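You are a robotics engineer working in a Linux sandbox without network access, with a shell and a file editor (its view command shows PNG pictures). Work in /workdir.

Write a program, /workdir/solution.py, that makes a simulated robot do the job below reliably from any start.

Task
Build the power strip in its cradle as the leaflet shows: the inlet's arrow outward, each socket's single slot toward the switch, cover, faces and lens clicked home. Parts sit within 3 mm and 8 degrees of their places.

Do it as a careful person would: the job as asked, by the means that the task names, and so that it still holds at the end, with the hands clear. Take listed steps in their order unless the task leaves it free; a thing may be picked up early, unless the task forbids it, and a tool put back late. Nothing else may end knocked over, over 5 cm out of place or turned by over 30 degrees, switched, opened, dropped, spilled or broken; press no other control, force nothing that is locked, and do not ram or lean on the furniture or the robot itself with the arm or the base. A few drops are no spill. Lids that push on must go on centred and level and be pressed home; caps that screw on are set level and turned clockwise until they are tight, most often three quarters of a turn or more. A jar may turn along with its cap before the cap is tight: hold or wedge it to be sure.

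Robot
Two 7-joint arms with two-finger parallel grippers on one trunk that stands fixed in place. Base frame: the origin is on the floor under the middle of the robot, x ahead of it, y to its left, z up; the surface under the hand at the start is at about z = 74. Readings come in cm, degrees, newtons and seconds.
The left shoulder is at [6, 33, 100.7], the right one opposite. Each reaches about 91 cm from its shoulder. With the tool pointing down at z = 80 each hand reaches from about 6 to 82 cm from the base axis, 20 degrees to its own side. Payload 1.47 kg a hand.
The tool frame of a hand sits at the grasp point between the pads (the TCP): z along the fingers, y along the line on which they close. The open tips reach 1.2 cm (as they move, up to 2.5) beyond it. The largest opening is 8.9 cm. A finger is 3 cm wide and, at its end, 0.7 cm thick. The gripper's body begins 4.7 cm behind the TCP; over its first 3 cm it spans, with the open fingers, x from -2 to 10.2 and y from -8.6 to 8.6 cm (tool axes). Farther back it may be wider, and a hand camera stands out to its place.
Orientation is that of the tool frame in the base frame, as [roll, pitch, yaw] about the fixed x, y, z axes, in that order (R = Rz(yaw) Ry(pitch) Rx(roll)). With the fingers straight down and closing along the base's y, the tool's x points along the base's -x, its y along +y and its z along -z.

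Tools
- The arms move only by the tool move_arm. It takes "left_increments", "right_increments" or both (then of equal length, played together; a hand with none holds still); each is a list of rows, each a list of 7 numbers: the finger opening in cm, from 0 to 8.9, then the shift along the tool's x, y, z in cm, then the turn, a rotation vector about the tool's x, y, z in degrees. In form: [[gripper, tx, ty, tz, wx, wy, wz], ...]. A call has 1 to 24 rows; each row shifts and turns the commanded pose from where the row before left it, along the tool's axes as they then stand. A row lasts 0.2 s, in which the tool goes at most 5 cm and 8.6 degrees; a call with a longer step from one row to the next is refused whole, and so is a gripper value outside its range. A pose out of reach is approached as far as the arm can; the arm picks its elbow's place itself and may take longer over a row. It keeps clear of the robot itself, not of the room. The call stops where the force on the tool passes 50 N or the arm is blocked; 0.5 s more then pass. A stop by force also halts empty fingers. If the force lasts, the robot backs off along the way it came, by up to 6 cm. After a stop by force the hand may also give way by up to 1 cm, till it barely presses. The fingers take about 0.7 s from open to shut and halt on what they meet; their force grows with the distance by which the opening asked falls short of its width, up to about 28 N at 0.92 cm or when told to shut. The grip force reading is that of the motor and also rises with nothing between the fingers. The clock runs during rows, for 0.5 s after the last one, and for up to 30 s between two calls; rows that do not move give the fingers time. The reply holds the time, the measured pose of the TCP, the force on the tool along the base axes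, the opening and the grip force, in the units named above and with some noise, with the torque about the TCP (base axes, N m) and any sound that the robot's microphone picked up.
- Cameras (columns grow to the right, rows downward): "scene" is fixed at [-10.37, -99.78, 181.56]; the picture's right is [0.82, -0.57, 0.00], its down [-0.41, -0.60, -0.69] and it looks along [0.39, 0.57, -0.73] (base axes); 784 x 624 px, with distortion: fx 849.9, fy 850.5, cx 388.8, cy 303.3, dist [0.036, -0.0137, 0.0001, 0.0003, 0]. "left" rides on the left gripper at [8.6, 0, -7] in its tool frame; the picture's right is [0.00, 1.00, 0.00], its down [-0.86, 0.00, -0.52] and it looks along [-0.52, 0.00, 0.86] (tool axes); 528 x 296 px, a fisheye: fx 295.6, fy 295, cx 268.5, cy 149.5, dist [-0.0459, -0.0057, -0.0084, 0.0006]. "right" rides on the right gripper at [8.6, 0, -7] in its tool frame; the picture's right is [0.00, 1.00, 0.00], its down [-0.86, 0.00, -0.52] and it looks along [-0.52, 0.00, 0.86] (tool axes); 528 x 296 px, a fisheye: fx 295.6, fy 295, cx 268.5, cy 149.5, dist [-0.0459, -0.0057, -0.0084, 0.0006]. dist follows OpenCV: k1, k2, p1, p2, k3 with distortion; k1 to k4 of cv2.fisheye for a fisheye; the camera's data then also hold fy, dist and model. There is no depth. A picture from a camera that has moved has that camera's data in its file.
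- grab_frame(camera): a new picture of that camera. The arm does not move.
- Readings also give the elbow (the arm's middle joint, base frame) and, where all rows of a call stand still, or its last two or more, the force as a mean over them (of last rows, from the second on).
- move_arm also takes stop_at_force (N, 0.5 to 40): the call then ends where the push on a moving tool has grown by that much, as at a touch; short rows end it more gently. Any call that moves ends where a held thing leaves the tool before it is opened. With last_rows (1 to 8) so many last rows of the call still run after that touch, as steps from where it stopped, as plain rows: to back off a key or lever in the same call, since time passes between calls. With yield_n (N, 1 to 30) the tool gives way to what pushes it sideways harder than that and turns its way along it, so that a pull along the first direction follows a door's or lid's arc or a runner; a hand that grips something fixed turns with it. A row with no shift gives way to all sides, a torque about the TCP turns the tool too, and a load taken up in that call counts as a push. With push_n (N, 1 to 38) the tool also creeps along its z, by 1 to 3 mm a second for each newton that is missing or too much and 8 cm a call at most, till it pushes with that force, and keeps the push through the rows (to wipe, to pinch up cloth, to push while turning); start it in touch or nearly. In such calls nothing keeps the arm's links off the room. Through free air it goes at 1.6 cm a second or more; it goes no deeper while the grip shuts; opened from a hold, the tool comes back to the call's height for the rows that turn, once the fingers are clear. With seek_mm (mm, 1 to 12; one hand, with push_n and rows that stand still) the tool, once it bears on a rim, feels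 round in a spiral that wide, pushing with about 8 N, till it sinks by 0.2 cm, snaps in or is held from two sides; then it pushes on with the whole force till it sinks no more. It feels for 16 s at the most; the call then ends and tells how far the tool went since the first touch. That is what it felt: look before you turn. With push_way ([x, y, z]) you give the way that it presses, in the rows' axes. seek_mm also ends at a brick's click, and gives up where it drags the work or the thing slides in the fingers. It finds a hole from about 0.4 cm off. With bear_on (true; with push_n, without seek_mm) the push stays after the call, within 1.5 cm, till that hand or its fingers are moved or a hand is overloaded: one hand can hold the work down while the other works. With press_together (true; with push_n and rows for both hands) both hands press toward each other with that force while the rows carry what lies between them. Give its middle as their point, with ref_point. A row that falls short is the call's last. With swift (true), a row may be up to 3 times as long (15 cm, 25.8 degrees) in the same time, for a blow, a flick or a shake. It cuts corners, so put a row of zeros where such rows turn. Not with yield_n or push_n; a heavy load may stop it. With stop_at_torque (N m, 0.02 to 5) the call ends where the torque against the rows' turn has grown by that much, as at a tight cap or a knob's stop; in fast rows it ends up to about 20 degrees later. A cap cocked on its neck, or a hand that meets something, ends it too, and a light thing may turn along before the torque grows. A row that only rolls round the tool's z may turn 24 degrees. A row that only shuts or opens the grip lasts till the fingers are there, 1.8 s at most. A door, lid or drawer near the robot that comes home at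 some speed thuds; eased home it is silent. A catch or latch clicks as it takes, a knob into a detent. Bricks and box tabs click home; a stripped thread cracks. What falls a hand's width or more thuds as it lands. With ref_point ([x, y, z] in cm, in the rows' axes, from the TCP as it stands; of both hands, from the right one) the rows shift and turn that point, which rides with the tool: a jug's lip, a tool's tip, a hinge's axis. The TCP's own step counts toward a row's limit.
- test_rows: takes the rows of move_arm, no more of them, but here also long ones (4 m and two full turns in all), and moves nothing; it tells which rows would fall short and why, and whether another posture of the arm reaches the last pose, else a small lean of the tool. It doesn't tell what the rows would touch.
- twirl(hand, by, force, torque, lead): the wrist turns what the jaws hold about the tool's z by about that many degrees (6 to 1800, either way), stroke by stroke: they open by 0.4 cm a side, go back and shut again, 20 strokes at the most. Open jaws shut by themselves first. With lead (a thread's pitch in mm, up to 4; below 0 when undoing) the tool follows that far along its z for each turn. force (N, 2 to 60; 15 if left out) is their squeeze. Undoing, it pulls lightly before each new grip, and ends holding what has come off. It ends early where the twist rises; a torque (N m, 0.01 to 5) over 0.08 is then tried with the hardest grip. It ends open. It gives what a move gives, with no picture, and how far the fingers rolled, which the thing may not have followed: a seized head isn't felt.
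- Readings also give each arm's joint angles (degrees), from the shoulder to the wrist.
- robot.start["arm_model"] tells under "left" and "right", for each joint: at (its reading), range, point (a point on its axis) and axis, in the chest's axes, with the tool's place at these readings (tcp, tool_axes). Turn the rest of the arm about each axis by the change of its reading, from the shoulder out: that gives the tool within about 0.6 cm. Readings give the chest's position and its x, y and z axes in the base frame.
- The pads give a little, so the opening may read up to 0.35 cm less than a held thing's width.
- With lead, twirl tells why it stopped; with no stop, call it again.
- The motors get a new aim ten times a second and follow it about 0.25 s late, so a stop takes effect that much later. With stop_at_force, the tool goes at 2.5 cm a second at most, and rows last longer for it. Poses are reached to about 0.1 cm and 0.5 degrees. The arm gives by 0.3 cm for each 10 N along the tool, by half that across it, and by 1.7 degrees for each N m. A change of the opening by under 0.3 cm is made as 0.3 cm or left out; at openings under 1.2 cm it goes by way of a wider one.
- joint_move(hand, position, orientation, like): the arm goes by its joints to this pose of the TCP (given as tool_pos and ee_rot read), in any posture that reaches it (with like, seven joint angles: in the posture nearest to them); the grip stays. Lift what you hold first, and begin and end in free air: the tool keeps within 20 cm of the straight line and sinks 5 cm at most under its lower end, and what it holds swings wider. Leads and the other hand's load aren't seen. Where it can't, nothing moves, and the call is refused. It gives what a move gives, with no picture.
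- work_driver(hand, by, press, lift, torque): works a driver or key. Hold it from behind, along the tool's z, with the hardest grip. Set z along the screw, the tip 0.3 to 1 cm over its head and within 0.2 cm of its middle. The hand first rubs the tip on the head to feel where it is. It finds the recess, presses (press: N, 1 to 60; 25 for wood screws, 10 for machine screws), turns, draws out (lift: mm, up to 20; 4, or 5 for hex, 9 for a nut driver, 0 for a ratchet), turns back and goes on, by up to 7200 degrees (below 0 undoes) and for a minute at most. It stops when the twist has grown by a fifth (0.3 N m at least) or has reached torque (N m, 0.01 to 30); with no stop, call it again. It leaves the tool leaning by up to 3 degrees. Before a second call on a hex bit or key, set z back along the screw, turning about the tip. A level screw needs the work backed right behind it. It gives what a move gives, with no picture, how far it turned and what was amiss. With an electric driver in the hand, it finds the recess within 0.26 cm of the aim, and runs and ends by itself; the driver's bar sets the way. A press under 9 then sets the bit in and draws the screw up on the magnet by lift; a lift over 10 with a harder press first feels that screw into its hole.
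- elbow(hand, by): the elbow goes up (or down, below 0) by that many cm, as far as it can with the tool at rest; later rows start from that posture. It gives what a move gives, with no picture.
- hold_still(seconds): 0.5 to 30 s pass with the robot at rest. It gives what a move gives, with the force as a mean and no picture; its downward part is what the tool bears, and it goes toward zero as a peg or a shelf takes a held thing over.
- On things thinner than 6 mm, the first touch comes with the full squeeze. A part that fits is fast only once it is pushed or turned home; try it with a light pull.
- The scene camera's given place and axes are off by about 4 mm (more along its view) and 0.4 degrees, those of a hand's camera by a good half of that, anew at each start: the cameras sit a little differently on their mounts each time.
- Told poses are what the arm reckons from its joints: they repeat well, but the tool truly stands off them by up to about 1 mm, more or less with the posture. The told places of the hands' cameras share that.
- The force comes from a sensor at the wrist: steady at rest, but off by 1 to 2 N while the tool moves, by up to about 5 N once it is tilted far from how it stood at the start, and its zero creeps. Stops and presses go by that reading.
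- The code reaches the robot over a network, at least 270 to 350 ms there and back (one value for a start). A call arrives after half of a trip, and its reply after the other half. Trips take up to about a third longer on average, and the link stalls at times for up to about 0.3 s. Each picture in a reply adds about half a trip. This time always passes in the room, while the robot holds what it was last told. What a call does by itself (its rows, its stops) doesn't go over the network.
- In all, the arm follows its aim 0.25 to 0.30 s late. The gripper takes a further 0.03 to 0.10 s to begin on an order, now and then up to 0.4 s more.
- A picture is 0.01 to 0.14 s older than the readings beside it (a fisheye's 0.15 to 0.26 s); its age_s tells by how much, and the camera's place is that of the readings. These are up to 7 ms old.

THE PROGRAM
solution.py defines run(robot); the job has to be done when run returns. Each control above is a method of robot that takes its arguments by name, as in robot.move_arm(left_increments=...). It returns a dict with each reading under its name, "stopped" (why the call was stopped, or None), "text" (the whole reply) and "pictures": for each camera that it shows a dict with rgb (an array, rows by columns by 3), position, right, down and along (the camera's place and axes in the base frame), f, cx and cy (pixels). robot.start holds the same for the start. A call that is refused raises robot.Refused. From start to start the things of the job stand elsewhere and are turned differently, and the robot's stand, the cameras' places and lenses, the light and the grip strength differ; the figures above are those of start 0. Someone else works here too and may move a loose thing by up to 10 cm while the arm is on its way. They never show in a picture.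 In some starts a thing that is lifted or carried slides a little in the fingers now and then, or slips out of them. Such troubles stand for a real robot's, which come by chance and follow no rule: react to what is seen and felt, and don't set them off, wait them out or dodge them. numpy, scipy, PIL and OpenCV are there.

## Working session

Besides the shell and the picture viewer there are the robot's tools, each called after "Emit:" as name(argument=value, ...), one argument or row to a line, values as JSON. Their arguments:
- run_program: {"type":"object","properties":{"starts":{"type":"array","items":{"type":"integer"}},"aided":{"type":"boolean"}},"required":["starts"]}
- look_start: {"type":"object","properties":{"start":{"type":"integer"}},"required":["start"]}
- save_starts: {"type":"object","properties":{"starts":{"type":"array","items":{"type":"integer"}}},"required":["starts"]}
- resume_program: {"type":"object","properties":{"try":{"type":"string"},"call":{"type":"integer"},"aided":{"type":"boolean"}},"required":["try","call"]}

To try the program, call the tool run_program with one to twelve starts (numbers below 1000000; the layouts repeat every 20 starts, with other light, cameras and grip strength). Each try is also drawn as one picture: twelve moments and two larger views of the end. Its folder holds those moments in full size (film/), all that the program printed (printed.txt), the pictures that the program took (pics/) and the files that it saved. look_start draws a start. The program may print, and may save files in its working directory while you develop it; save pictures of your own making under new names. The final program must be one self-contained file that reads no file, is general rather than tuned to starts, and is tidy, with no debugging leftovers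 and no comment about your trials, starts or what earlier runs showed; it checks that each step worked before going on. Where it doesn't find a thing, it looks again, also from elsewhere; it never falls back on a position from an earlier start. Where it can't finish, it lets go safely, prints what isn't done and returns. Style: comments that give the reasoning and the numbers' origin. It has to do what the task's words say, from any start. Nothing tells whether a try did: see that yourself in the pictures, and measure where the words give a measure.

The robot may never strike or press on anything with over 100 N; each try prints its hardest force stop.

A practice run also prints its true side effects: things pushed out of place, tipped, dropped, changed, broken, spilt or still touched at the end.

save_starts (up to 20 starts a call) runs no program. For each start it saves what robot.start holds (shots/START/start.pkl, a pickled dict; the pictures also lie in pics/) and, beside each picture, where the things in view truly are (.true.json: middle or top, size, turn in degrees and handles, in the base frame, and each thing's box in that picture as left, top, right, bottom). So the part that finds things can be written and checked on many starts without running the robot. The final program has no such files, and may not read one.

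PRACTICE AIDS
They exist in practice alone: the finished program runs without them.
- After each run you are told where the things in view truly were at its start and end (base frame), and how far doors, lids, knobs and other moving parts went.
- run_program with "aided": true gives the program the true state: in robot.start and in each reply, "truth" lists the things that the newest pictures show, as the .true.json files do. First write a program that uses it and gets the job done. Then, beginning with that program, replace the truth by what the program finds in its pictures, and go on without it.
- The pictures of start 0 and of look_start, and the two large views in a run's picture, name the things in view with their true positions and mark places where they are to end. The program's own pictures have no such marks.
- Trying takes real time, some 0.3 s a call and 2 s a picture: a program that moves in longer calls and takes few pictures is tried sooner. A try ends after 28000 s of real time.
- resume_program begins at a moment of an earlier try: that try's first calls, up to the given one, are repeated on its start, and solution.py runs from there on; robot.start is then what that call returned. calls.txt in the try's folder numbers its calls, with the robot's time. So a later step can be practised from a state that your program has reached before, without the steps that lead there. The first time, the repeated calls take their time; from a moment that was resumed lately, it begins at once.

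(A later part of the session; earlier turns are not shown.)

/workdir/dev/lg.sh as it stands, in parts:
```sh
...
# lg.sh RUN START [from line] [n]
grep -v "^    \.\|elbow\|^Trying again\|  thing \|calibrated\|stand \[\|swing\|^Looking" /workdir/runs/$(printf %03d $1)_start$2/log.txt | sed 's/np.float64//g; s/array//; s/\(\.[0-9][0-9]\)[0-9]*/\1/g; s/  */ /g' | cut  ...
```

```bash
cd /workdir && cat src/d_find.py
```

```text
# --------------------------------------------------------------------------------------------------
# Finding things: their coloured outlines are tried on a picture that is laid out on the table top
# --------------------------------------------------------------------------------------------------

def colour_classes(image):
    """One class for each pixel."""
    r, g, b = image.transpose(2, 0, 1)
    tests = [(b > 1.5 * r) & (b > 1.15 * g) & (b > 62), (r > 1.85 * g) & (r > 70), (g > 1.4 * r) & (g > 1.15 * b),
             (r > 1.45 * b) & (g > 1.15 * b), image.max(2) < 88]
    labels = np.select(tests, [TABLE, RED, GREEN, AMBER, DARK], LIGHT).astype(np.uint8)
    fringe = (labels == LIGHT) & grown(labels == TABLE, 2)  # a strong colour blurred into the blue looks grey
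    for colour in (RED, GREEN, AMBER):
        labels[fringe & grown(labels == colour, 1)] = colour
    return labels


def grown(mask, pixels):
    size = 2 * int(round(pixels)) + 1
    return cv2.dilate(mask.astype(np.uint8), cv2.getStructuringElement(cv2.MORPH_ELLIPSE, (size, size))) > 0


NO_EDGE = 0.2  # support under this speaks against an edge
Brass = collections.namedtuple("Brass", "share slide")
Match = collections.namedtuple("Match", "gain share table in_view free thing")


class TopView:
    """A view's colour classes as a camera in its place would see them looking straight down.

    Columns go along the base's x, rows along its y; 0 stands for what the picture does not show.
    """
    HALF, FOCAL = 330, 220.0  # pixels; sight lines flatter than 34 degrees are left out

    def __init__(self, view, level, outline=None):
        self.view, self.level, self.eye = view, level, view.pose[:3, 3]
        self.scale = self.FOCAL / (self.eye[2] - level)  # pixels to the cm on the table
        labels = colour_classes(view.balanced)
        for solid in view.fingers.solids:
            corners = view.project(apply(view.tool, solid)).astype(np.int32)
            cv2.fillConvexPoly(labels, cv2.convexHull(corners), 0)
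        labels[grown(labels == 0, 4)] = 0
        grid = np.dstack(np.meshgrid(*[np.arange(2 * self.HALF)] * 2))
        uv = view.project(self.on_table(grid)).astype(np.float32)
        self.labels = cv2.remap(labels, uv, None, cv2.INTER_NEAREST)
        if outline is not None:  # beyond it, the floor and the table's wooden rim have colours of the kit
            inside = np.zeros(self.labels.shape, np.uint8)
            cv2.fillConvexPoly(inside, self.cast(np.insert(outline, 2, level, axis=1)).astype(np.int32), 1)
            self.labels[(inside == 0) & (self.labels & (LIGHT | DARK | AMBER) > 0)] = TAKEN

    def on_table(self, pixels):
        xy = (np.asarray(pixels) - self.HALF) / self.scale + self.eye[:2]
        return np.concatenate([xy, np.full_like(xy[..., :1], self.level)], -1)

    def cast(self, points):
        d = points - self.eye
        return d[..., :2] / np.maximum(-d[..., 2:], 1.0) * self.FOCAL + self.HALF

    def paint(self, thing, step=1, margin=0):
        """The thing's colours as they should show, at every step-th pixel, and where that patch begins."""
        solids = [apply(thing.pose, corners) for corners, _ in thing.kind.paint]
        shadows = [self.cast(s) for s in solids]
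        low = np.floor(np.vstack(shadows).min(0)).astype(int) - margin * step
        size = ((np.vstack(shadows).max(0) - low) // step).astype(int) + margin + 2
        fine = np.zeros(3 * size[::-1], np.uint8)
        eye = apply(inv(thing.pose), self.eye)
        for n, ((corners, colour), shadow) in enumerate(zip(thing.kind.paint, shadows)):
            behind = n > 0 and hidden(thing.kind.shape.planes[:1], eye, corners.mean(0)[None])[0]
            layer = np.zeros_like(fine)
            cv2.fillConvexPoly(layer, cv2.convexHull(((shadow - low) * 48 / step + 16).astype(np.int32)), 1, shift=4)
            fine[(layer > 0) & ((fine == 0) | (not behind))] = colour
        return fine[1::3, 1::3], low

    def covers(self, thing):
        return norm(thing.middle - self.eye) < 2.2 * (self.eye[2] - self.level) + thing.kind.length / 2

    def take(self, thing):
        """Mark the thing's pixels as accounted for."""
        if self.covers(thing):
            patch, low = self.paint(thing, margin=8)
            rows, columns = np.nonzero(grown(patch > 0, min(8, 1 + 0.25 * self.scale)))
            rows, columns = (np.clip(a, 0, 2 * self.HALF - 1) for a in (rows + low[1], columns + low[0]))
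            self.labels[rows, columns] = np.where(self.labels[rows, columns] > TABLE, TAKEN, self.labels[rows, columns])

    def match(self, thing, radius=0.0, detail=6.0):
        """Slide the thing by up to radius to where its colours fit best, at about detail pixels to the cm.

        gain is the cm2 of the right colour less those of a wrong one, and share that as a part of its
        outline. in_view is the part of it that the picture covers; table is the part of that, and free the
        part of its rim, where the table shows.
        """
        step = max(1, int(round(self.scale / detail)))
        rim = 1 + int(0.4 * self.scale / step + thing.kind.length / 25)
        patch, low = self.paint(thing, step, rim + 3)
        slack = int(np.ceil(radius * self.scale / step))
        window = np.c_[step * np.eye(2), low - slack * step], [n + 2 * slack for n in patch.shape[::-1]]
        seen = cv2.warpAffine(self.labels, *window, flags=cv2.INTER_NEAREST | cv2.WARP_INVERSE_MAP)
        known = (seen > 0) & (seen != TAKEN)

        def tally(values, mask):
            return cv2.matchTemplate(values.astype(np.float32), mask.astype(np.float32), cv2.TM_CCORR)

        # Colour that goes on past the outline counts against the thing; its marks count double.
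        ring, main = grown(patch > 0, rim) & (patch == 0), thing.kind.paint[0][1]
        gain = -0.5 * tally(known & (seen != TABLE), ring)
        for colour in {colour for _, colour in thing.kind.paint}:
            weight = 1 if colour & (main | TABLE) else 2
            gain += weight * tally(known * np.where(seen & colour > 0, 1, -1), patch == colour)
        row, column = np.unravel_index(gain.argmax(), gain.shape)
        there = seen[row:row + patch.shape[0], column:column + patch.shape[1]]
        per_cm = self.FOCAL / (self.eye[2] - thing.middle[2]) / step
        pose = shift((column - slack) / per_cm, (row - slack) / per_cm) @ thing.pose
        area = max(((patch > 0) & (there != TAKEN)).sum(), 0.5 * (patch > 0).sum(), 1)
        beyond = there[grown(patch > 0, rim + 2) & ~ring & (patch == 0)]
        body, outline = there[(patch > 0) & (patch & TABLE == 0)], (patch > 0) | ring
        return Match(gain=gain[row, column] / per_cm ** 2, share=gain[row, column] / area,
                     table=(body == TABLE).sum() / max((body > 0).sum(), 1),
                     in_view=(there[outline] > 0).sum() / max(outline.sum(), 1),
                     free=np.isin(beyond[beyond > 0], (TABLE, TAKEN)).sum() / max((beyond > 0).sum(), 1),
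                     thing=Thing(thing.kind, pose, norm(thing.middle - self.eye)))

    def best_match(self, kind, pixel):
        """The best of all turns of a thing of that kind near the pixel: coarsely first, then finely."""
        spot = self.on_table(pixel)
        spot += (self.eye - spot) * kind.middle[2] / (self.eye[2] - self.level)
        thing = Thing(kind, shift(spot[0], spot[1], self.level))
        if kind.long:  # for each round: the turns to try, the cm to slide, the pixels to the cm
            rounds = [(range(0, 180, 6), 9.0, 1.7), ((0, 180), 7.0, 4.0), (range(-4, 5, 2), 0.6, 4.0)]
        else:
            rounds = [(range(0, 180, 20), 2.5, 4.0), ((0, 180), 0.6, 4.0), (np.arange(-2, 3) * 20 / 3, 0.6, 7.0)]
        for turns, slide, detail in rounds:
            turned = [Thing(kind, thing.moved([0, 0, 0, 0, 0, a])) for a in turns]
            best = max((self.match(t, slide, detail * max(1, 3.5 / kind.length)) for t in turned), key=lambda m: m.gain)
            thing = best.thing
            if best.share < 0.2 or best.free < 0.3:
                break
        return best

    def seeds(self, kinds):
        """Places on the table where a colour is not accounted for, with the kinds that could be there."""
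        found = []
        for colour in (LIGHT, DARK, AMBER, RED, GREEN):
            blobs = cv2.morphologyEx((self.labels == colour).astype(np.uint8), cv2.MORPH_OPEN, np.ones((2, 2)))
            count, number, stats, _ = cv2.connectedComponentsWithStats(blobs)
            areas = stats[:, cv2.CC_STAT_AREA] / self.scale ** 2
            for n in np.flatnonzero(areas[1:] > 0.7) + 1:
                pixels = np.argwhere(number == n)[:, ::-1]
                fits = [k for k in kinds if k.telltale & colour and (areas[n] > 4 if k.long else areas[n] < 70)]
                for group, cell in (([k for k in fits if k.long], 14.0), ([k for k in fits if k.small], 6.0)):
                    # A large patch may be several things that touch, so it is tried piece by piece.
                    pieces = np.ceil((np.ptp(pixels, axis=0) + 1) / (cell * self.scale))
                    index = ((pixels - pixels.min(0)) * pieces // (np.ptp(pixels, axis=0) + 1)) @ (1, 100)
                    for i in np.unique(index) if group else ():
                        found.append((areas[n] + 1e4 * (cell > 9), colour, pixels[index == i], group))
        return [f[1:] for f in sorted(found, key=lambda f: -f[0])]

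    def find(self, kinds):
        """The things of these kinds that lie wholly in view and are not yet accounted for."""
        things = []
        for colour, pixels, group in self.seeds(kinds):
            pixels = pixels[self.labels[pixels[:, 1], pixels[:, 0]] == colour]
            if len(pixels) < 0.7 * self.scale ** 2:
                continue
            matches = [self.best_match(kind, pixels.mean(0)) for kind in group]
            matches = sorted((m for m in matches if min(m.share, m.free) > 0.3), key=lambda m: -m.gain)
            long = group[0].long
            for match in matches[:1 + long]:  # shell and cover have the same outline
                least = (0.6, 0.92, 0.75) if long else (0.3, 0.98, 0.55)
                if all(np.greater((match.share, match.in_view, match.free), least)):
                    thing = sharpened([match.thing], [self.view])
                    edges = edge_support(self.view, thing)
                    dbg_find(self.view, thing, match, edges)  #D
                    # The less sure the colours are, the more of the edges have to be there.
                    if len(edges) > 12 and edges.mean() > max(0.35, (1.3 if long else 1.0) - match.share):
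                        things.append(thing)
                        self.take(thing)
                        break
        return things


def fit_thing(thing, view, slack=0.35, height=0.0):
    """The thing moved so that its edges lie on the picture's: its ends by about slack, and height in z."""
    yaw, tilt = np.minimum(8.0, np.degrees(1.4 * np.array([slack, height]) / thing.kind.length))
    back = inv(view.pose)
    x, _ = fit_edges([(view, thing.kind.shape, lambda x: back @ thing.moved(x))],
                     np.maximum([slack, slack, height, tilt, tilt, yaw], 1e-4))
    fitted = Thing(thing.kind, thing.moved(x), thing.seen_from)
    # Long edges say nothing of where a thing is along them, and the marks on shell, cover and rail repeat.
    if thing.kind in (SHELL, COVER):
        return best_slide(fitted, view, 2.1 * PITCH)
    if thing.kind in (CRADLE, RACK) and cross_support(view, fitted)[1] < 0.55:
        return best_slide(fitted, view, PITCH / 2)
    if thing.kind.part is RAIL:
        fitted.pose = fitted.pose @ shift(brass(view, fitted).slide)
    return fitted


def best_slide(thing, view, reach):
    """The thing slid along itself by up to reach, if the edges across it speak clearly for that."""
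    pixel = norm(thing.middle - view.pose[:3, 3]) / view.data["f"]
    slid = [Thing(thing.kind, thing.pose @ shift(by), thing.seen_from) for by in np.arange(-reach, reach, pixel)]
    return max(slid + [thing], key=lambda t: cross_support(view, t)[0] + 1.5 * (t is thing))


def cross_support(view, thing):
    """For the edges across a long thing: what they speak for it in all, and their mean support."""
    index, _, uv, normal = seen_edges(view, thing.kind.shape, inv(view.pose) @ thing.pose)
    across = np.abs(thing.kind.shape.tangents[index, 0]) < 0.5
    points = support(view, uv[across], normal[across])
    return (points - NO_EDGE).sum(), points.sum() / max(len(points), 1)


def brass(view, rail):
    """How yellow a rail's top is in the picture (-1 to 1), and the slide along it that would make it yellower.

    By edges alone, its end may pass for one of its copper bands, and a wall of the shell for the whole rail.
    """
    top = apply(rail.pose, [[(mm / 10, y, rail.kind.size[2]) for mm in range(-160, 161)] for y in (0, -0.4, 0.4)])
    uv = view.project(top)
    red, _, blue = sample(view.balanced, uv).transpose(2, 0, 1)
    seen = view.within(uv[0]) & ~view.screened(top[0]) & (red[0] + blue[0] > 110)  # what is dark tells nothing
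    yellow = np.clip((red - blue).max(0) / 25 - 1, -1, 1) * seen  # 90 grey levels on brass, about 40 where it gleams
    slides, sums = np.arange(-60, 61) / 10, np.convolve(yellow, np.ones(201), "valid")
    shares = sums / np.convolve(seen, np.ones(201), "valid").clip(1)
    best = np.argmax(sums - 2 * np.abs(slides) + 3 * (slides == 0))  # the edges are surer of the last 0.4 cm
    return Brass(shares[60], slides[best] * (shares[best] > 0.7))


def edge_support(view, thing):
    return support(view, *seen_edges(view, thing.kind.shape, inv(view.pose) @ thing.pose)[2:])


def shows(view, thing):
    """Whether the picture has the thing's edges: a true fit scores 0.5 to 0.9, a false one under 0.3.

    A contact block is black on black within its outline, and scores less in the hand's shadow.
    """
    points = edge_support(view, thing)
    return (len(points) > 12 and points.mean() > (0.28 if thing.kind.part is BLOCK else 0.38)
            and (thing.kind.part is not RAIL or brass(view, thing).share > 0))


def sharpened(things, views):
    """The likeliest of the things in its likeliest turn, fitted to the first view.

    Outlines hardly tell turns and ways to lie apart, but pockets, holes, slots, bevels and the arrow do.
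    Pictures from several sides are taken close by, where a true edge is plain and more is asked of it.
    """
    tries, least = [], NO_EDGE if len(views) == 1 else 0.5
    for thing in things:
        for angle in range(0, 360 // thing.kind.turns, 180 if thing.kind.long else 90):
            first = fit_thing(Thing(thing.kind, thing.moved([0, 0, 0, 0, 0, angle]), thing.seen_from), views[0])
            fits = [first] + [fit_thing(first, view) for view in views[1:]]
            tries.append((sum((edge_support(*pair) - least).sum() for pair in zip(views, fits)), first))
    dbg_tries(tries, views)  #D
    return max(tries, key=lambda pair: pair[0])[1]


# --------------------------------------------------------------------------------------------------
# Finding a part that has fallen on other things, where it may lie at any height and tilt
# --------------------------------------------------------------------------------------------------

DRAWS = 20000  # poses to begin a search with


def colour_mask(view, part):
    """The pixels that could belong to the part, with the marks on it closed over."""
    mask = colour_classes(view.balanced) & (part.paint[0][1] | part.telltale) > 0
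    if part is FACE:  # bluer and darker than the cover
        red, _, blue = view.balanced.transpose(2, 0, 1)
        mask &= (blue > 1.045 * red) & (blue < 205)
    _, number, stats, _ = cv2.connectedComponentsWithStats((~mask).astype(np.uint8))
    mask |= stats[number, cv2.CC_STAT_AREA] < 300  # the inlet's arrow covers up to 250 pixels
    return (~grown(~grown(mask, 2), 2)).astype(np.float32)


def leeway(part):
    """Shifts along and turns about the part's own axes that change its picture about equally."""
    return np.array([4, 1, 1, 25, 3, 4] if part.long else [1, 1, 1, 36, 36, 36], float)


def many_poses(places, rotations):
    poses = np.tile(np.eye(4), (len(places), 1, 1))
    poses[:, :3, :3], poses[:, :3, 3] = rotations.as_matrix(), places
    return poses


def improved(poses, merit, spread):
    """Unlike poses, the best first, got from the best of many drawn at random by ever smaller random steps."""
    random = np.random.default_rng(0)
    for keep, scatter, rounds in ((1500, 0.4, 8), (500, 0.25, 22), (200, 0.1, 35)):
        score = merit(poses, scatter)
        best = np.argsort(-score)[:keep]
        poses, score = poses[best], score[best]
        for _ in range(rounds):
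            x = random.laplace(0, scatter * spread, (keep, 6))
            near = poses @ many_poses(x[:, :3], Rotation.from_rotvec(x[:, 3:], degrees=True))
            better = merit(near, scatter)
            poses, score = np.where((better > score)[:, None, None], near, poses), np.maximum(better, score)
    unlike = []
    for T in poses[np.argsort(-score)]:
        if all(norm((T - U)[:3, 3]) > 0.6 or np.abs(np.diag(inv(T) @ U)).min() < 0.95 for U in unlike):
            unlike.append(T)
    return unlike


def poses_by_colour(part, views, centre, things):
    """Where a small part's box may be: in space that has its colour from every side and that no known thing fills."""
    cell, cells = 0.2, (120, 120, 50)
    corner = centre - (12, 12, 0.6)
    grid = corner + cell * np.indices(cells).reshape(3, -1).T
    pixels = [view.project(grid) for view in views]
    seen = [view.within(uv) for view, uv in zip(views, pixels)]
    votes = sum(within * sample(colour_mask(view, part), uv) for view, uv, within in zip(views, pixels, seen))
    coloured = (votes / np.maximum(sum(seen), len(views) - 1)) ** 3
    filled = grid[:, 2] < centre[2]
    for thing in things:
        filled |= thing.kind.shape.distances(apply(inv(thing.pose), grid), 0.1) < 0
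    inside, outside = (ndimage.gaussian_filter(np.where(filled, v, coloured).reshape(cells), 0.7) for v in (-0.5, 0))
    random = np.random.default_rng(0)
    skin = random.uniform(-1, 1, (60, 3))
    skin /= np.abs(skin).max(1, keepdims=True)
    layers = ((inside, part.size / 4, 0.3), (inside, part.size / 2 - 0.2, 1.0), (outside, part.size / 2 + 0.3, -0.6))

    def merit(poses, _):
        middles, back = poses[:, None, :3, 3] - corner, poses[:, :3, :3].transpose(0, 2, 1)
        return sum(weight * ndimage.map_coordinates(field, (middles + skin * half @ back).T / cell, order=0)
                   for field, half, weight in layers).mean(0)

    core = ndimage.uniform_filter(inside, int(part.size.min() / cell)).ravel().clip(1e-3) ** 6
    drawn = many_poses(random.choice(grid, DRAWS, p=core / core.sum()), Rotation.random(DRAWS, 0))
    return improved(drawn, merit, leeway(part))[:20]


def edge_field(view, part, things):
    """For each pixel: its edge, as a vector at twice the edge's angle, and whether the part's colour is near.

    Edges that the known things account for count a quarter.
    """
    down, right = np.gradient(view.image, axis=(0, 1))
    edge = -((right + 1j * down) ** 2).sum(-1)
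    slope = np.sqrt(np.abs(edge)) + 1e-3
    ridge = (slope / ndimage.maximum_filter(slope, 3)) ** 4
    coloured, known = grown(colour_classes(view.balanced) & part.telltale, 2), np.zeros(slope.shape, bool)
    known[tuple(known_edges(view, things).round().astype(int).T[::-1])] = True
    shading = ndimage.grey_opening(slope, 6)
    edge *= clearness(slope - shading) * ridge * coloured * np.where(grown(known, 2), 0.25, 1) / slope ** 2
    return np.dstack([edge.real, edge.imag, coloured]).astype(np.float32)


def poses_by_edges(part, views, centre, things):
    """Where a long part's box may be. Shell, cover and the cradle's sheen are all white, so edges have to tell."""
    random, shape = np.random.default_rng(0), part.shape
    index = random.choice(len(shape.points), 80, replace=False)
    points, sides = shape.points[index] - part.middle, np.array([shape.side1[index], shape.side2[index]])
    dashes = np.array([points, points + 0.1 * shape.tangents[index]])[:, None]
    fields = [edge_field(view, part, things) for view in views]

    def merit(poses, scatter):
        placed, blur = poses[:, None, :3, 3] + dashes @ poses[:, :3, :3].transpose(0, 2, 1), 10 * scatter
        total = np.minimum(0, placed[0, ..., 2].min(1) - centre[2] + 0.2)  # nothing lies under the table top
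        for view, field in zip(views, fields):
            uv, eyes = view.project(placed), (inv(poses) @ view.pose)[:, :3, 3]
            facing = (sides @ eyes.T > (sides * points).sum(-1, keepdims=True)).any(0).T & view.within(uv[0])
            way, there = (uv[1] - uv[0]) @ (1, 1j), sample(cv2.GaussianBlur(field, (0, 0), blur), uv[0])
            along = np.minimum(1.5 * blur * (there @ (1, 1j, 0) * way.conj() / way).real, 1)
            total += ((along - 0.15 - 0.3 * (1 - there[..., 2])) * facing).mean(1) / len(views)
        return total

    angles = random.uniform(-1, 1, (DRAWS, 3)) * (180 if part.toppled else 35, 6, 180)
    places = centre + np.c_[random.normal(0, 7, (DRAWS, 2)), part.size.min() / 2 + random.exponential(1.5, DRAWS)]
    return improved(many_poses(places, Rotation.from_euler("xyz", angles, degrees=True)), merit, 1.3 * leeway(part))[:6]


def fit_freely(thing, views, slack=0.25):
    """The thing shifted and tilted every way to lie on the edges in all the views, and what they speak for it."""
    middle = shift(*thing.kind.middle)

    def moved(x):
        return thing.pose @ middle @ twist(x) @ inv(middle)

    terms = [(view, thing.kind.shape, lambda x, back=inv(view.pose): back @ moved(x)) for view in views]
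    fitted = Thing(thing.kind, moved(fit_edges(terms, slack * leeway(thing.kind))[0]))
    return fitted, sum((edge_support(view, fitted) - 0.3).sum() for view in views)


def known_edges(view, things):
    return np.vstack([seen_edges(view, t.kind.shape, inv(view.pose) @ t.pose)[2] for t in things])


def own_support(thing, views, others):
    """The mean support of the thing's edges, but for those that lie on edges of the other things."""
    points = []
    for view in views:
        _, _, uv, normal = seen_edges(view, thing.kind.shape, inv(view.pose) @ thing.pose)
        own = norm(uv[:, None] - known_edges(view, others), axis=2).min(1, initial=9) > 2
        points.extend(support(view, uv[own], normal[own]))
    return sum(points) / max(len(points), 100)


def find_stray(part, views, centre, things):
    """The part anywhere within some 12 cm of a point on the table, or None."""
    views = [view.behind(things) for view in views]
    flips = [turn(), turn(x=180), turn(y=180), turn(z=180)][:2 if part.turns > 1 else 4]
    fits = [fit_freely(Thing(part, T @ flip @ shift(*-part.middle)), views)
            for T in (poses_by_edges if part.long else poses_by_colour)(part, views, centre, things) for flip in flips]
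    fits += [fit_freely(thing, views, 0.4) for thing, _ in sorted(fits, key=lambda fit: -fit[1])[:5]]
    if part is not COVER:  # which is hollow
        fits = [fit for fit in fits if all(gap(t.kind.shape, t.pose, part.shape, fit[0].pose) > -0.3 for t in things)]
    best, _ = max(fits, key=lambda fit: fit[1], default=(None, 0))
    dbg("stray", best and (best.middle, np.degrees(np.arccos(best.pose[2, 2])), _, [own_support(best, views, things)]))  #D
    # A part that is there scores 0.45 to 0.8 (a long one about 0.7), a chance fit up to 0.4 (0.46).
    if best is None or own_support(best, views, things) < (0.52 if part.long else 0.44):
        return None
    if part.small:
        return best.as_stray()
    best = best.as_tilted()
    flat = Thing(best.kind, shift(*best.pose[:2, 3], centre[2]) @ turn(z=heading(best.pose)))
    return flat if flat.apart(best) < 0.35 else best  # nothing that it could lean on is so thin
```

```bash
cd /workdir && cat src/b_vision.py; cat dev/w3.py res.sh mk.sh dev/ed.py; ls dev/cases | tr '\n' ' '
```

```text
# --------------------------------------------------------------------------------------------------
# Seeing: the edges of a known shape are fitted to the edges in the pictures
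# --------------------------------------------------------------------------------------------------

def box(sx, sy, z0, z1, x=0.0, y=0.0, bevel=(0, 0, 0, 0), bevel_height=0.0):
    """The corners of a box; bevel draws its top in on the -x, +x, -y and +y side."""
    xs, ys = (x - sx / 2, x + sx / 2), (y - sy / 2, y + sy / 2)
    top = itertools.product((xs[0] + bevel[0], xs[1] - bevel[1]), (ys[0] + bevel[2], ys[1] - bevel[3]), (z1,))
    return np.array(list(itertools.product(xs, ys, (z0, z1 - bevel_height))) + list(top))


def drum(radius, z0, z1, sides=20):
    a = np.arange(sides) * 2 * np.pi / sides
    return np.array([(radius * np.cos(t), radius * np.sin(t), z) for t in a for z in (z0, z1)])


def hidden(planes, eye, points):
    """Which points lie behind or inside one of the convex solids given by their planes (solids, n, 4)."""
    at_points = planes[..., :3] @ points.T.astype(np.float32) + planes[..., 3:]
    rate = (planes[..., :3] @ eye.astype(np.float32) + planes[..., 3])[..., None] - at_points
    cross = -at_points / np.where(np.abs(rate) < 1e-6, 1e-6, rate)
    enter = np.where(rate <= -1e-6, cross, 0).max(1)
    leave = np.where(rate > -1e-6, cross, 1).min(1)
    return (enter < leave).any(0)


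class Shape:
    """Convex solids, and points along their edges and round the polygons printed on the first one."""

    def __init__(self, solids, prints=(), step=0.15, plain=(), rounding=0.0):
        """Solids numbered in plain only hide things; rounding is the radius of the first solid's edges."""
        self.solids, self.prints, self.settings = solids, prints, (step, plain, rounding)
        corners = np.vstack(solids)
        self.low, self.high = corners.min(0), corners.max(0)
        hulls = [ConvexHull(s) for s in solids]
        faces = [np.unique(h.equations.round(5), axis=0) for h in hulls]
        most = max(map(len, faces))
        planes = np.array([np.vstack([f] + [f[:1]] * (most - len(f))) for f in faces], np.float32)
        self.planes = planes + np.float32([0, 0, 0, 0.012])  # drawn in, so that no edge hides itself
        self.bounds = np.float32([np.c_[np.vstack([np.eye(3), -np.eye(3)]), np.r_[-self.high, self.low]]])
        edges = []
        for p in prints:
            out = faces[0][np.argmax(faces[0] @ np.append(p.mean(0), 1)), :3]
            edges += [(a, b, out, out, -1) for a, b in zip(p, np.roll(p, 1, 0))]
        for k, h in enumerate(hulls):
            for i, j in zip(np.repeat(np.arange(len(h.simplices)), 3), h.neighbors.ravel()):
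                n1, n2 = h.equations[i, :3], h.equations[j, :3]
                if i < j and n1 @ n2 < 0.9999 and k not in plain:
                    edges.append((*h.points[np.intersect1d(h.simplices[i], h.simplices[j])], n1, n2, k))
        rows = []
        for a, b, n1, n2, k in edges:
            length = norm(b - a)
            margin = min(0.08, length / 2)  # corners are blurred
            n = max(int((length - 2 * margin) / step) + 1, 3 * (k < 0))
            for t in margin + (np.arange(n) + 0.5) / n * (length - 2 * margin):
                rows.append(np.r_[a + (b - a) * t / length, (b - a) / length, n1, n2, k])
        rows = np.array(rows).reshape(-1, 13)
        # Where an edge runs in or along another solid there is no line to be seen.
        inside = (planes[..., :3] @ rows[:, :3].T + planes[..., 3:]).max(1) < 0.01
        rows = rows[(inside.sum(0) <= 1) | (rows[:, 12] < 0)]
        self.points, self.tangents, self.side1, self.side2 = np.split(rows[:, :12], 4, axis=1)
        self.rounding = rounding * (rows[:, 12:13] == 0)
        # The facets of a round thing show only at its outline.
        self.smooth = ((self.side1 * self.side2).sum(1) > 0.9) & (rows[:, 12] >= 0)

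    def placed(self, T):
        return Shape([apply(T, s) for s in self.solids], [apply(T, p) for p in self.prints], *self.settings)

    def visible(self, eye):
        """The edge points seen from eye (in the shape's own frame): their numbers and where they show."""
        sight = eye - self.points
        front1, front2 = (sight * self.side1).sum(1) > 0, (sight * self.side2).sum(1) > 0
        index = np.flatnonzero(np.where(self.smooth, front1 != front2, front1 | front2))
        index = index[~hidden(self.planes, eye, self.points[index])]
        # A rounded edge shows where the sight line grazes it, or else half way round.
        corner = (self.side1 + self.side2)[index]
        graze = np.cross(self.tangents[index], sight[index])
        graze *= np.sign((graze * corner).sum(1, keepdims=True))
        out = np.where((front1 != front2)[index, None], graze, corner)
        out /= norm(out, axis=1, keepdims=True) + 1e-9
        return index, self.points[index] + self.rounding[index] * (out - corner)

    def distances(self, points, enough=2.0):
        """How far outside the points (in the shape's own frame) lie, up to enough."""
        near = ((points > self.low - enough) & (points < self.high + enough)).all(1)
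        away = np.full(len(points), enough)
        away[near] = (self.planes[..., :3] @ points[near].T.astype(np.float32) + self.planes[..., 3:]).max(1).min(0)
        return np.minimum(away, enough)


def gap(a, pose_a, b, pose_b):
    """The room between two shapes, up to 2 cm; below zero where they cut into each other."""
    T = inv(pose_a) @ pose_b
    return min(a.distances(apply(T, b.points)).min(), b.distances(apply(inv(T), a.points)).min())


def sample(image, uv):
    """The image's values at pixel places of any shape."""
    flat = uv.reshape(-1, 2).astype(np.float32)
    grid = np.resize(flat, (len(flat) // 256 + 1, 256, 2))
    values = cv2.remap(image, grid, None, cv2.INTER_LINEAR, borderMode=cv2.BORDER_REPLICATE)
    return values.reshape(grid.shape[0] * 256, -1)[:len(flat)].reshape(uv.shape[:-1] + image.shape[2:])


UNLIKELY = 0.008  # the support that a fit must gain to stray by one standard deviation


def clearness(contrast):
    """From 0 for the grain of a picture (2 grey levels a pixel) to 1 for any plain edge."""
    return np.clip((contrast - 2.0) / 10.0, 0, 1)


def balanced(image):
    """Without its colour cast; the blue table top serves as the grey card."""
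    blue = image[(image[..., 2] > 1.5 * image[..., 0]) & (image[..., 2] > 50)]
    return image * (np.float32([57, 92, 129]) / np.median(blue, 0)) if len(blue) > 3000 else image


def told_pose(picture):
    T = shift(*picture["position"])
    T[:3, :3] = Rotation.from_matrix(np.array([picture["right"], picture["down"], picture["along"]]).T).as_matrix()
    return T


class View:
    """One picture. arm.lens is the error of the camera's told place, which calibrating finds."""

    def __init__(self, picture, arm):
        self.arm, self.data = arm, picture
        self.rgb = np.asarray(picture["rgb"])[..., :3]
        self.image = cv2.GaussianBlur(self.rgb.astype(np.float32), (0, 0), 0.6)
        self.balanced = balanced(self.image)
        self.told = told_pose(picture)
        self.tool = self.told @ inv(arm.mount)
        self.fingers = finger_shape(round(arm.width, 1))
        self.screens = [(self.fingers, self.tool)]  # what may stand in front of the thing looked at

    @property
    def pose(self):
        return self.told @ twist(self.arm.lens)

    def pixels(self, q):
        """Points in the camera's frame to pixels, by OpenCV's fisheye model."""
        c, k = self.data, self.data["dist"]
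        r = np.hypot(q[..., 0], q[..., 1]) + 1e-9
        a = np.minimum(np.arctan2(r, q[..., 2]), 1.35)  # the polynomial turns back beyond that
        b = a * a
        s = a * (1 + b * (k[0] + b * (k[1] + b * (k[2] + b * k[3])))) / r
        return np.stack([q[..., 0] * s * c["f"] + c["cx"], q[..., 1] * s * c["fy"] + c["cy"]], -1)

    def project(self, points):
        return self.pixels(apply(inv(self.pose), points))

    def within(self, uv, margin=4):
        rows, columns = self.rgb.shape[:2]
        return ((uv > margin) & (uv < (columns - 1 - margin, rows - 1 - margin))).all(-1)

    def behind(self, things):
        """The same view, knowing that these things hide what lies behind them."""
        view = copy.copy(self)
        view.screens = self.screens + [(t.kind.shape, t.pose) for t in things]
        return view

    def screened(self, points):
        """Which points (base frame) are behind the screens."""
        behind = np.zeros(len(points), bool)
        eye = self.pose[:3, 3]
        for shape, pose in self.screens:
            back = inv(pose)
            local, local_eye = apply(back, points), apply(back, eye)
            near = np.flatnonzero(hidden(shape.bounds, local_eye, local) & ~behind)
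            behind[near] = hidden(shape.planes, local_eye, local[near])
        return behind

    def slopes(self, uv, normal, reach):
        """How steeply the colour changes along each normal, at every half pixel within reach."""
        steps = np.arange(-2 * int(np.ceil(reach)) - 1, 2 * int(np.ceil(reach)) + 2) / 2
        along = normal[:, ::-1] * (1, -1)
        line = uv[:, None] + steps[None, :, None] * normal[:, None]
        profile = sum(sample(self.image, line + s * along[:, None]) for s in (-1.0, 0.0, 1.0)) / 3
        return steps[1:-1], norm(profile[:, 2:] - profile[:, :-2], axis=-1)

    def edge_offsets(self, uv, normal, reach):
        """How far along each normal the likeliest edge lies (pixels), and its contrast."""
        steps, slope = self.slopes(uv, normal, reach + 1)
        before, peak, after = slope[:, :-2], slope[:, 1:-1], slope[:, 2:]
        merit = np.sqrt(peak) * np.exp(-(steps[1:-1] / reach) ** 2) * ((peak >= before) & (peak > after))
        best = (np.arange(len(uv)), merit.argmax(1))
        bend = np.minimum(before[best] - 2 * peak[best] + after[best], -1e-6)
        offset = steps[1:-1][best[1]] + np.clip(0.25 * (before[best] - after[best]) / bend, -0.5, 0.5)
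        return offset, peak[best] * (merit[best] > 0)

    def likely_offsets(self, uv, normal, moves):
        """Up to four unlike ways to move the points together onto edges, the best first.

        moves holds their pixels per standard deviation of each unknown. Thin walls have edges side by
        side, where the nearest is often the wrong one, so many moves are drawn and the best are improved.
        """
        ways, sizes, _ = np.linalg.svd(moves, full_matrices=False)
        moves = (ways * sizes)[:, sizes > 0.2 * np.sqrt(len(uv))]
        some = slice(None, None, len(uv) // 250 + 1)
        steps, slope = self.slopes(uv[some], normal[some], min(45.0, 3 + 2.5 * norm(moves, axis=1).max()))
        peaks = clearness(slope) * (slope >= ndimage.maximum_filter1d(slope, 3))
        random = np.random.default_rng(0)
        tries = np.zeros((1, moves.shape[1]))
        for count, scatter, blur in ((3000, 1.0, 2.0), (40, 0.25, 1.3), (40, 0.08, 1.0)):
            field = np.max([np.roll(peaks, i, 1) * np.exp(-(i / 2 / blur) ** 2) for i in range(-6, 7)], axis=0)
            near = tries + scatter * random.standard_normal((count, *tries.shape))
            near[0] = tries
            index = np.clip(np.rint(2 * (near @ moves[some].T - steps[0])).astype(int), 0, len(steps) - 1)
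            merit = field[np.arange(len(field)), index].mean(-1) - UNLIKELY * (near ** 2).sum(-1)
            if len(tries) == 1:
                tries = near[np.argsort(-merit[:, 0])[:30], 0]
            else:
                tries = near[merit.argmax(0), np.arange(30)][np.argsort(-merit.max(0))]
        found = []
        for offsets in tries @ moves.T:
            if all(np.abs(offsets - other).max() > 2.5 for other in found):
                found.append(offsets)
        return found[:4]


def seen_edges(view, shape, in_camera):
    """The shape's edge points that the view shows: numbers, places, pixels and normals in the picture."""
    index, local = shape.visible(inv(in_camera)[:3, 3])
    points = apply(in_camera, local)
    uv = view.pixels(points)
    along = view.pixels(points + 0.01 * shape.tangents[index] @ in_camera[:3, :3].T) - uv
    length = norm(along, axis=1)
    keep = view.within(uv) & (length * norm(points, axis=1) > 0.003 * view.data["f"])  # not seen end on
    keep[keep] = ~view.screened(apply(view.pose, points[keep]))
    return index[keep], local[keep], uv[keep], along[keep, ::-1] * (1, -1) / length[keep, None]


def support(view, uv, normal):
    """For each point: 1 where a clear edge runs through it, down to 0."""
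    if len(uv) == 0:
        return np.zeros(0)
    offset, contrast = view.edge_offsets(uv, normal, 2)
    return clearness(contrast) * np.exp(-offset ** 2)


def linearised(terms, x):
    """For each picture: its view, the edge points' pixels and normals, and how they move with x."""
    for _, group in itertools.groupby(terms, lambda term: id(term[0].image)):
        rows = []
        for view, shape, place in group:
            T = place(x)
            _, local, uv, normal = seen_edges(view, shape, T)
            if len(uv):
                moved = np.array([apply(place(x + dx), local) for dx in np.eye(len(x)) * 1e-3])
                rows.append((uv, normal, ((view.pixels(moved) - uv) * normal).sum(-1).T * 1e3))
        if rows:
            yield (view, *map(np.vstack, zip(*rows)))


def stepped(x, spread, J, miss, weight, scales):
    """One step of least squares that heeds the less a point, the farther it stays beyond the scale."""
    step = np.zeros(len(x))
    for scale in scales:
        w = weight / (1 + ((miss - J @ step) / scale) ** 2) ** 2
        step = np.linalg.solve(J.T @ (J * w[:, None]) + np.diag(spread ** -2.0), J.T @ (w * miss) - x / spread ** 2)
    return x + step


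def refined(terms, spread, x):
    """From x to the nearest edges. Gives the new x and the mean support."""
    for reach in (2.5, 1.5, 1.5):
        seen = [(J, *view.edge_offsets(uv, normal, reach)) for view, uv, normal, J in linearised(terms, x)]
        if not seen:
            return x, 0.0
        J, miss, contrast = map(np.concatenate, zip(*seen))
        weight, last = clearness(contrast), x
        x = stepped(x, spread, J, miss, weight, [0.35 * reach] * 4)
    return x, (weight * np.exp(-(miss - J @ (x - last)) ** 2)).mean()


def fit_edges(terms, spread, search=True):
    """Find the numbers x that lay the shapes' edges on the pictures' edges; gives x and the mean support.

    Each term is (view, shape, function from x to the shape's pose in the camera's frame); spread is how
    far each number is expected from zero.
    """
    spread = np.asarray(spread, float)
    starts = [np.zeros(len(spread))]
    seen = list(linearised(terms, starts[0])) if search else []
    for misses in zip(*(view.likely_offsets(uv, normal, J * spread) for view, uv, normal, J in seen)):
        starts.append(stepped(starts[0], spread, np.vstack([s[3] for s in seen]), np.concatenate(misses),
                              1.0, (100, 8, 4, 2)))
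    fits = [refined(terms, spread, x) for x in starts]
    return max(fits, key=lambda fit: fit[1] - UNLIKELY * ((fit[0] / spread) ** 2).sum())
exec(open('/workdir/dev/lib.py').read())
import re, os, multiprocessing as mp, warnings
warnings.simplefilter('ignore'); exec(os.environ.get('X',''))
MSG=[]
def dbg(*a): MSG.append(a)
CASES=[c for f in sorted(glob.glob('/workdir/dev/cases/*.pkl')) if re.search(sys.argv[1],f) for c in pickle.load(open(f,'rb'))]
_ff=fit_freely; ALL=[]
def fit_freely(*a): r=_ff(*a); ALL.append(r); return r
def desc(t,c): T=t.pose@t.kind.lie; return 'err %s yaw %.0f tilt %.0f'%((t.middle-c['truth'][0]).round(1) if c['truth'] else t.middle,np.degrees(np.arctan2(T[1,0],T[0,0])),np.degrees(np.arccos(T[2,2])))
def one(i):
    c=CASES[i]; t0=time.process_time(); part=KINDS[c['part']]; things=things_of(c); ALL.clear()
    V=[view_of(r) for r in c['views']]; t=find_stray(part,V,c['centre'],things); m=MSG[-1][1]
    A=sorted(ALL,key=lambda f:-f[1]); o=[f for f in A if norm(f[0].middle-A[0][0].middle)>.7 or abs(f[0].pose[:3,2]@A[0][0].pose[:3,2]-1)>.2 or part.turns==1 and f[0].pose[:3,0]@A[0][0].pose[:3,0]<0]
    if os.environ.get('DRAW'): sheet([draw(v,[t or A[0][0]],1.5) for v in V],2)
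    return '%s %s %s | %s %s sc %.0f own %.2f | next %s %.0fs'%(c['id'],c['part'],c['truth'] and c['truth'][1:],t and kind_id(t.kind)[-7:],desc(t or A[0][0],c),A[0][1],m[3][0] if m else -1,o and '%.0f %s'%(o[0][1],desc(o[0][0],c)),time.process_time()-t0)
if __name__=='__main__':
    cv2.setNumThreads(1)
    with mp.Pool(2) as p:
        for m in p.imap(one,range(len(CASES))): print(m,flush=True)
#!/bin/bash
# res.sh RUN CALL [extra line]: dev build that goes on from that run's saved state
cd /workdir; ./mk.sh "$3"
python3 - $1 $2 >> solution.py <<'P'
import sys,glob,base64,zlib
r=sys.argv[1].split(':'); f=glob.glob('/workdir/runs/%03d_%s/state%04d.pkl'%(int(r[0]),'start'+r[1] if r[1:] else '*',int(sys.argv[2])))[0]
print('RESUME=(%d,%r)'%(int(sys.argv[2]),base64.b64encode(zlib.compress(open(f,'rb').read())).decode()))
P
#!/bin/bash
# dev build: mk.sh [extra python line]; final build: mk.sh final
cd /workdir
if [ "$1" = final ]; then cat src/*.py | grep -v '  #D$' | sed 's/#F //' > solution.py
else (cat src/*.py dev/hook.py; echo "DEV_STEPS=99"; echo "$1") > solution.py; fi
python3 -m py_compile solution.py && wc -l solution.py
def sub(f,a,b):
    f='/workdir/'+(f if '/' in f else 'src/'+f); s=open(f).read(); assert s.count(a)==1,(f,a,s.count(a)); open(f,'w').write(s.replace(a,b))
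def span(f,a,b,new):
    f='/workdir/'+(f if '/' in f else 'src/'+f); s=open(f).read(); i=s.index(a); j=s.index(b,i) if b else len(s); open(f,'w').write(s[:i]+new+s[j:])
36_10_110_shell.pkl 36_10_209_shell.pkl 36_10_334_shell.pkl 36_10_394_rail.pkl 36_10_468_rail.pkl 36_10_514_rail.pkl 36_10_760_cover.pkl 36_11_117_shell.pkl 36_11_170_rail.pkl 36_11_184_rail.pkl 36_11_223_rail.pkl 36_11_266_rail.pkl 36_11_537_cover.pkl 36_11_581_cover.pkl 36_11_619_cover.pkl 36_12_105_shell.pkl 36_12_157_rail.pkl 36_12_204_rail.pkl 36_12_239_rail.pkl 36_12_479_cover.pkl 36_13_128_shell.pkl 36_13_180_rail.pkl 36_13_215_rail.pkl 36_13_295_rail.pkl 36_13_352_rail.pkl 36_13_393_rail.pkl 36_13_674_cover.pkl 36_13_757_cover.pkl 36_13_840_cover.pkl 36_13_99_shell.pkl 36_14_106_shell.pkl 36_14_156_rail.pkl 36_14_224_rail.pkl 36_14_568_cover.pkl 36_15_112_shell.pkl 36_15_145_shell.pkl 36_15_203_rail.pkl 36_15_255_rail.pkl 36_15_298_rail.pkl 36_15_576_cover.pkl 36_16_101_shell.pkl 36_16_156_rail.pkl 36_16_193_rail.pkl 36_16_257_rail.pkl 36_16_303_rail.pkl 36_16_326_rail.pkl 36_17_103_shell.pkl 36_17_205_shell.pkl 36_17_315_shell.pkl 36_17_360_rail.pkl 36_17_436_rail.pkl 36_17_775_cover.pkl 36_18_108_shell.pkl 36_18_150_rail.pkl 36_18_203_rail.pkl 36_18_306_rail.pkl 36_18_424_rail.pkl 36_18_667_cover.pkl 36_19_190_shell.pkl 36_19_98_shell.pkl 36_8_106_cover.pkl 36_8_130_shell.pkl 36_8_178_rail.pkl 36_8_258_rail.pkl 36_8_303_rail.pkl 36_8_616_cover.pkl 36_8_659_cover.pkl 36_8_696_cover.pkl 36_9_140_rail.pkl 36_9_174_rail.pkl 36_9_238_rail.pkl 36_9_273_rail.pkl 36_9_301_rail.pkl 36_9_606_cover.pkl 36_9_93_shell.pkl 37_0_144_rail.pkl 37_0_218_rail.pkl 37_0_239_rail.pkl 37_0_94_shell.pkl 37_10_110_shell.pkl 37_10_144_shell.pkl 37_10_196_rail.pkl 37_10_231_rail.pkl 37_10_285_rail.pkl 37_10_549_cover.pkl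 37_13_103_shell.pkl 37_13_151_rail.pkl 37_13_176_rail.pkl 37_13_237_rail.pkl 37_13_274_rail.pkl 37_13_595_cover.pkl 37_16_149_rail.pkl 37_16_236_rail.pkl 37_16_305_inlet.pkl 37_16_396_inlet.pkl 37_16_97_shell.pkl 37_19_145_rail.pkl 37_19_207_rail.pkl 37_19_600_cover.pkl 37_19_685_cover.pkl 37_19_770_cover.pkl 37_19_96_shell.pkl 37_1_108_shell.pkl 37_1_159_rail.pkl 37_1_212_rail.pkl 37_1_465_cover.pkl 37_1_503_cover.pkl 37_1_543_cover.pkl 37_2_143_rail.pkl 37_2_181_rail.pkl 37_2_233_rail.pkl 37_2_267_rail.pkl 37_2_559_cover.pkl 37_2_600_cover.pkl 37_2_641_cover.pkl 37_2_97_shell.pkl 37_3_108_shell.pkl 37_3_158_rail.pkl 37_3_203_rail.pkl 37_3_474_cover.pkl 37_4_161_rail.pkl 37_4_221_rail.pkl 37_4_511_cover.pkl 37_4_98_shell.pkl 37_5_111_shell.pkl 37_5_133_shell.pkl 37_6_149_rail.pkl 37_6_208_rail.pkl 37_6_622_cover.pkl 37_6_662_cover.pkl 37_6_708_cover.pkl 37_6_98_shell.pkl 37_7_110_shell.pkl 37_7_167_rail.pkl 37_7_244_rail.pkl 37_7_266_rail.pkl 
```

```bash
cd /workdir && grep -H "TROUBLE" runs/03[4-7]_*/log.txt | grep -v "slipped" | sed 's/runs.//; s/.log.txt//' | cut -c1-130 | grep "fell short\|stopped\|no free way" | head -30; sed -n 220,300p <(cat dev/lib.py dev/hook.py)
```

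```text
036_start11:[148] TROUBLE the right hand was stopped: the arm fell short 
037_start16:[1083] TROUBLE the right hand was stopped: the arm fell short 
037_start16:[1102] TROUBLE the right hand was stopped: the arm fell short 
    arm.read(arm.robot.move_arm(**{arm.hand + '_increments': rows})); arm.aim = arm.pose; arm.opening = wide
    (thing, held), arm.load = arm.load, None
    dbg('DROPPED', thing.kind.name, k, (arm.pose @ held)[:3, 3]); DEV['lost'] = thing.kind.part, (arm.pose @ held)[:3, 3]
    raise Slip(thing.kind, (arm.pose @ held)[:3, 3])
Arm.play = _play2
_seat = Job.seat
def _seat2(job, arm, T):
    if DEV.get('drop') is not None and DEV['drop'] < 0:
        DEV['drop'] = None
        (thing, held), arm.load = arm.load, None
        arm.grip(arm.width + 1.0)
        dbg('DROPPED', thing.kind.name, -1, (arm.pose @ held)[:3, 3]); DEV['lost'] = thing.kind.part, (arm.pose @ held)[:3, 3]
        raise Slip(thing.kind, (arm.pose @ held)[:3, 3])
    return _seat(job, arm, T)
Job.seat = _seat2
_look_at = Hands.look_at
class _Lost(BaseException): pass
_search = Hands.search
def _search2(job, kind, near):
    DEV['looks'] = 0
    try: return _search(job, kind, near)
    finally: DEV['looks'] = None
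def _look_at2(job, point, distance, yaws, leans):
    if DEV_RECORD and DEV.get('looks') is not None and distance >= 30:
        DEV['looks'] += 1
        if DEV['looks'] > 3 and DEV.get('lost'):
            kind, where = DEV['lost']; p = np.array([where[0], where[1], job.bench.level + 2]); dbg_state(job)
            for d, yaw, leans in [(26 + 10 * kind.long, 180, (DOWN, 15)), (26 + 10 * kind.long, 90, (DOWN, 15))] + [(20 + 10 * kind.long, y, (5, 20)) for y in (45, 135, 225, 315)]:
                v = _look_at(job, p, d, [yaw], leans)
                if v: _keep('stray', v, job.bench.things, kind=kind.name, where=where); _draw(v, [], 'stray')
            dbg('LOST', kind.name, where, [(u['name'], u['centre'], u['yaw'], u['tilt']) for u in DEV.get('truth') or [] if u.get('tilt', 0) > 3])
            raise _Lost()
    return _look_at(job, point, distance, yaws, leans)
Hands.search = _search2; Hands.look_at = _look_at2
_run2 = run
def run(robot):
    try: _run2(robot)
    except _Lost: _print('LOST', DEV['job'].done, DEV['lost'][0].name, [l.split('DROPPED ')[1][:16] for l in open('log.txt') if 'DROPPED' in l])
```

```bash
cd /workdir && grep -n "\[1083\] TROUBLE" runs/037_start16/log.txt | cut -d: -f1 | while read n; do sed -n $((n-9)),$((n+34))p runs/037_start16/log.txt; done | sed 's/np.float64//g; s/array//; s/  */ /g; s/ F \[[^]]*\]//' | cut -c1-150; echo; grep -n "\[148\] TROUBLE" runs/036_start11/log.txt | cut -d: -f1 | while read n; do sed -n $((n-7)),$((n+6))p runs/036_start11/log.txt; done | sed 's/np.float64//g; s/array//; s/  */ /g; s/ F \[[^]]*\]//' | cut -c1-150
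```

```text
 .1070 r 10 [28.82 11.96 93.53] off [-0.01 0.11 -0.02 -0.1 -0.17 -0.1 ] w 8.89 J [-27. 108. 115.] 
 .1072 r 14 [ 46.24 -29.99 93.51] off [-0.09 -0.01 -0.04 0.09 -0. -0.25] w 8.89 J [-60. 155. 58.] 
[1073] elbow [ 20.3 -28.1 -19.5 160. -31.8 17.8 28.7] [0.03 0.05 0.04] None
 .1075 r 5 [ 64.34 -29.97 93.57] off [ 0.01 0.01 0.02 0.09 0.1 -0.25] w 8.89 J [-27. 126. -0.] 
 .1077 r 6 [ 70.77 -10.22 90.4 ] off [ 0.07 -0.24 0.03 0.17 0.1 -0.05] w 8.89 J [-51. 116. 45.] 
[1078] elbow [ 40.2 37.7 -7.2 100.3 77.7 -25.6 -51. ] [0.01 0. 0. ] None
 .1080 r 12 [ 30.16 -26.53 93.49] off [-0.02 0.28 -0.06 -0. -0.2 -0.1 ] w 8.89 J [ 5. 141. -51.] 
 .1082 r 14 [66.72 6.29 90.7 ] off [-3.98 -3.73 0.33 0.16 2.4 -4.72] w 8.89 J [ 19. 28. -103.] 
 .1083 r 13 [ 30.1 -26.52 93.46] off [-0.06 0.01 -0.03 0.21 -0.17 -0.15] w 8.89 J [ 6. 141. -51.] 
[1083] TROUBLE the right hand was stopped: the arm fell short 
Trying again: the right hand was stopped: the arm fell short
 .1085 r 10 [48.11 -4.05 93.63] off [ 0.06 0.05 0.08 -0.09 0.1 -0.05] w 8.89 J [ 13. 102. -104.] 
 .1087 r 2 [40.05 -4.16 93.5 ] off [-0. -0.06 -0.05 -0. 0. -0.1 ] w 8.89 J [ 16. 116. -91.] 
 .1089 r 4 [56.1 -4.02 93.6 ] off [ 0.05 0.08 0.05 0.34 0.2 -0.09] w 8.89 J [ 14. 83. -117.] 
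 .1091 r 3 [ 46.29 -10.1 93.54] off [-0.04 -0.12 -0.01 0.09 -0.1 -0.05] w 8.89 J [ 13. 116. -106.] 
 .1093 r 6 [46.4 10.1 93.54] off [ 0.07 0.08 -0.01 0. 0. -0.1 ] w 8.89 J [ 17. 68. -100.] 
 .1095 r 7 [ 64.29 -10.12 93.57] off [-0.04 -0.14 0.02 0.17 0.1 -0.1 ] w 8.89 J [ 18. 68. -132.] 
 .1097 r 10 [28.81 -8.1 93.49] off [-0.02 0.05 -0.06 0.22 -0.13 -0.05] w 8.84 J [ 20. 123. -54.] 
 .1099 r 6 [48.18 -4.02 91.69] off [ 0.14 0.09 0.14 0.09 0.1 -0.15] w 8.89 J [ 13. 104. -101.] 
 .1101 r 15 [50.27 -1.6 91.67] off [-1.46 -1.16 0.12 0.23 -0.84 30.91] w 8.89 J [ 5. 24. -72.] 
 .1102 r 9 [48.15 -3.97 91.7 ] off [-0.03 0.05 0.01 0. -0.2 0. ] w 8.89 J [ 13. 104. -100.] 
[1102] TROUBLE the right hand was stopped: the arm fell short 
[1103] Traceback (most recent call last):
 File "solution.py", line 2270, in run
 action()
 ~~~~~~^^
 File "solution.py", line 2257, in build
 self.attempt(self.fit_part, *STEPS[self.done])
 ~~~~~~~~~~~~^^^^^^^^^^^^^^^^^^^^^^^^^^^^^^^^^^
 File "solution.py", line 2243, in attempt
 raise Trouble(trouble) from None
<run_path>.Trouble: the right hand was stopped: the arm fell short

Stopped: the right hand was stopped: the arm fell short
 .1104 r 13 [ 32.82 -50. 105.88] off [-0.17 -0.01 -0.14 0.05 0.08 -0. ] w 8.89 J [ -66. 104. -175.] 
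[1105] elbow [ 37.9 -5.1 -65.7 104.1 175.2 -78.1 -174.4] [ 0. 0. -0.03] None
Not done: inlet (1), switch (1), resistor (1), contact block (4), shutter (4), cover (1), socket face (4), lens (1)

[144] strip [-0.01 0. -0.01] 0.78
[144] after [ 0.06 0.09 0.04 0.5 -0.26 -0.21] 0.14 0.43
 .145 r 1 [49.88 -6.09 84.46] off [ 0. 0. 0. -0. 0. -0.] w 0.0 J [ -9. 116. 118.] 
 .146 r 20 {'stop_at_force': 6.0} [49.84 -6.1 78.86] off [-0.04 -0.01 0.13 -0. 0. -0. ] w 0.0 J [ -8. 118. 117.] 
 .147 r 16 {'stop_at_force': 33.0} [49.92 -5.95 77.83] off [ 0.04 0.14 1.41 -0.1 -0.3 -0.2 ] w 0.0 J [ -8. 118. 117.] 
[147] press_top -1.4 False
 .148 r 2 [49.8 -6.09 79.44] off [-0.08 0. -1.39 0. -0.1 -0. ] w 0.0 J [ -8. 118. 117.] 
[148] TROUBLE the right hand was stopped: the arm fell short 
Trying again: the right hand was stopped: the arm fell short
 .150 r 2 [49.85 -6.03 82.27] off [ 0.05 0.06 -0.04 0. 0. -0. ] w 8.88 J [ -9. 117. 118.] 
 .151 r 15 [ 52.8 -44.57 101.63] off [-0.01 0.14 0.1 -0. 0.4 0.1 ] w 8.88 J [-46. 138. -2.] 
[152] elbow [ -9. -17.7 -6.6 138.3 11.8 30.2 -24.5] [ 0.08 -0.07 0.05] None
 .154 r 2 [ 44.9 -44.77 101.57] off [ 0.09 -0.06 0.04 -0.26 -0. -0.05] w 8.88 J [ -8. 151. -26.] 
 .156 r 4 [ 60.85 -44.66 101.55] off [ 0.04 0.05 0.02 -0.43 0.2 -0.06] w 8.88 J [ -7. 124. -23.] 
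```

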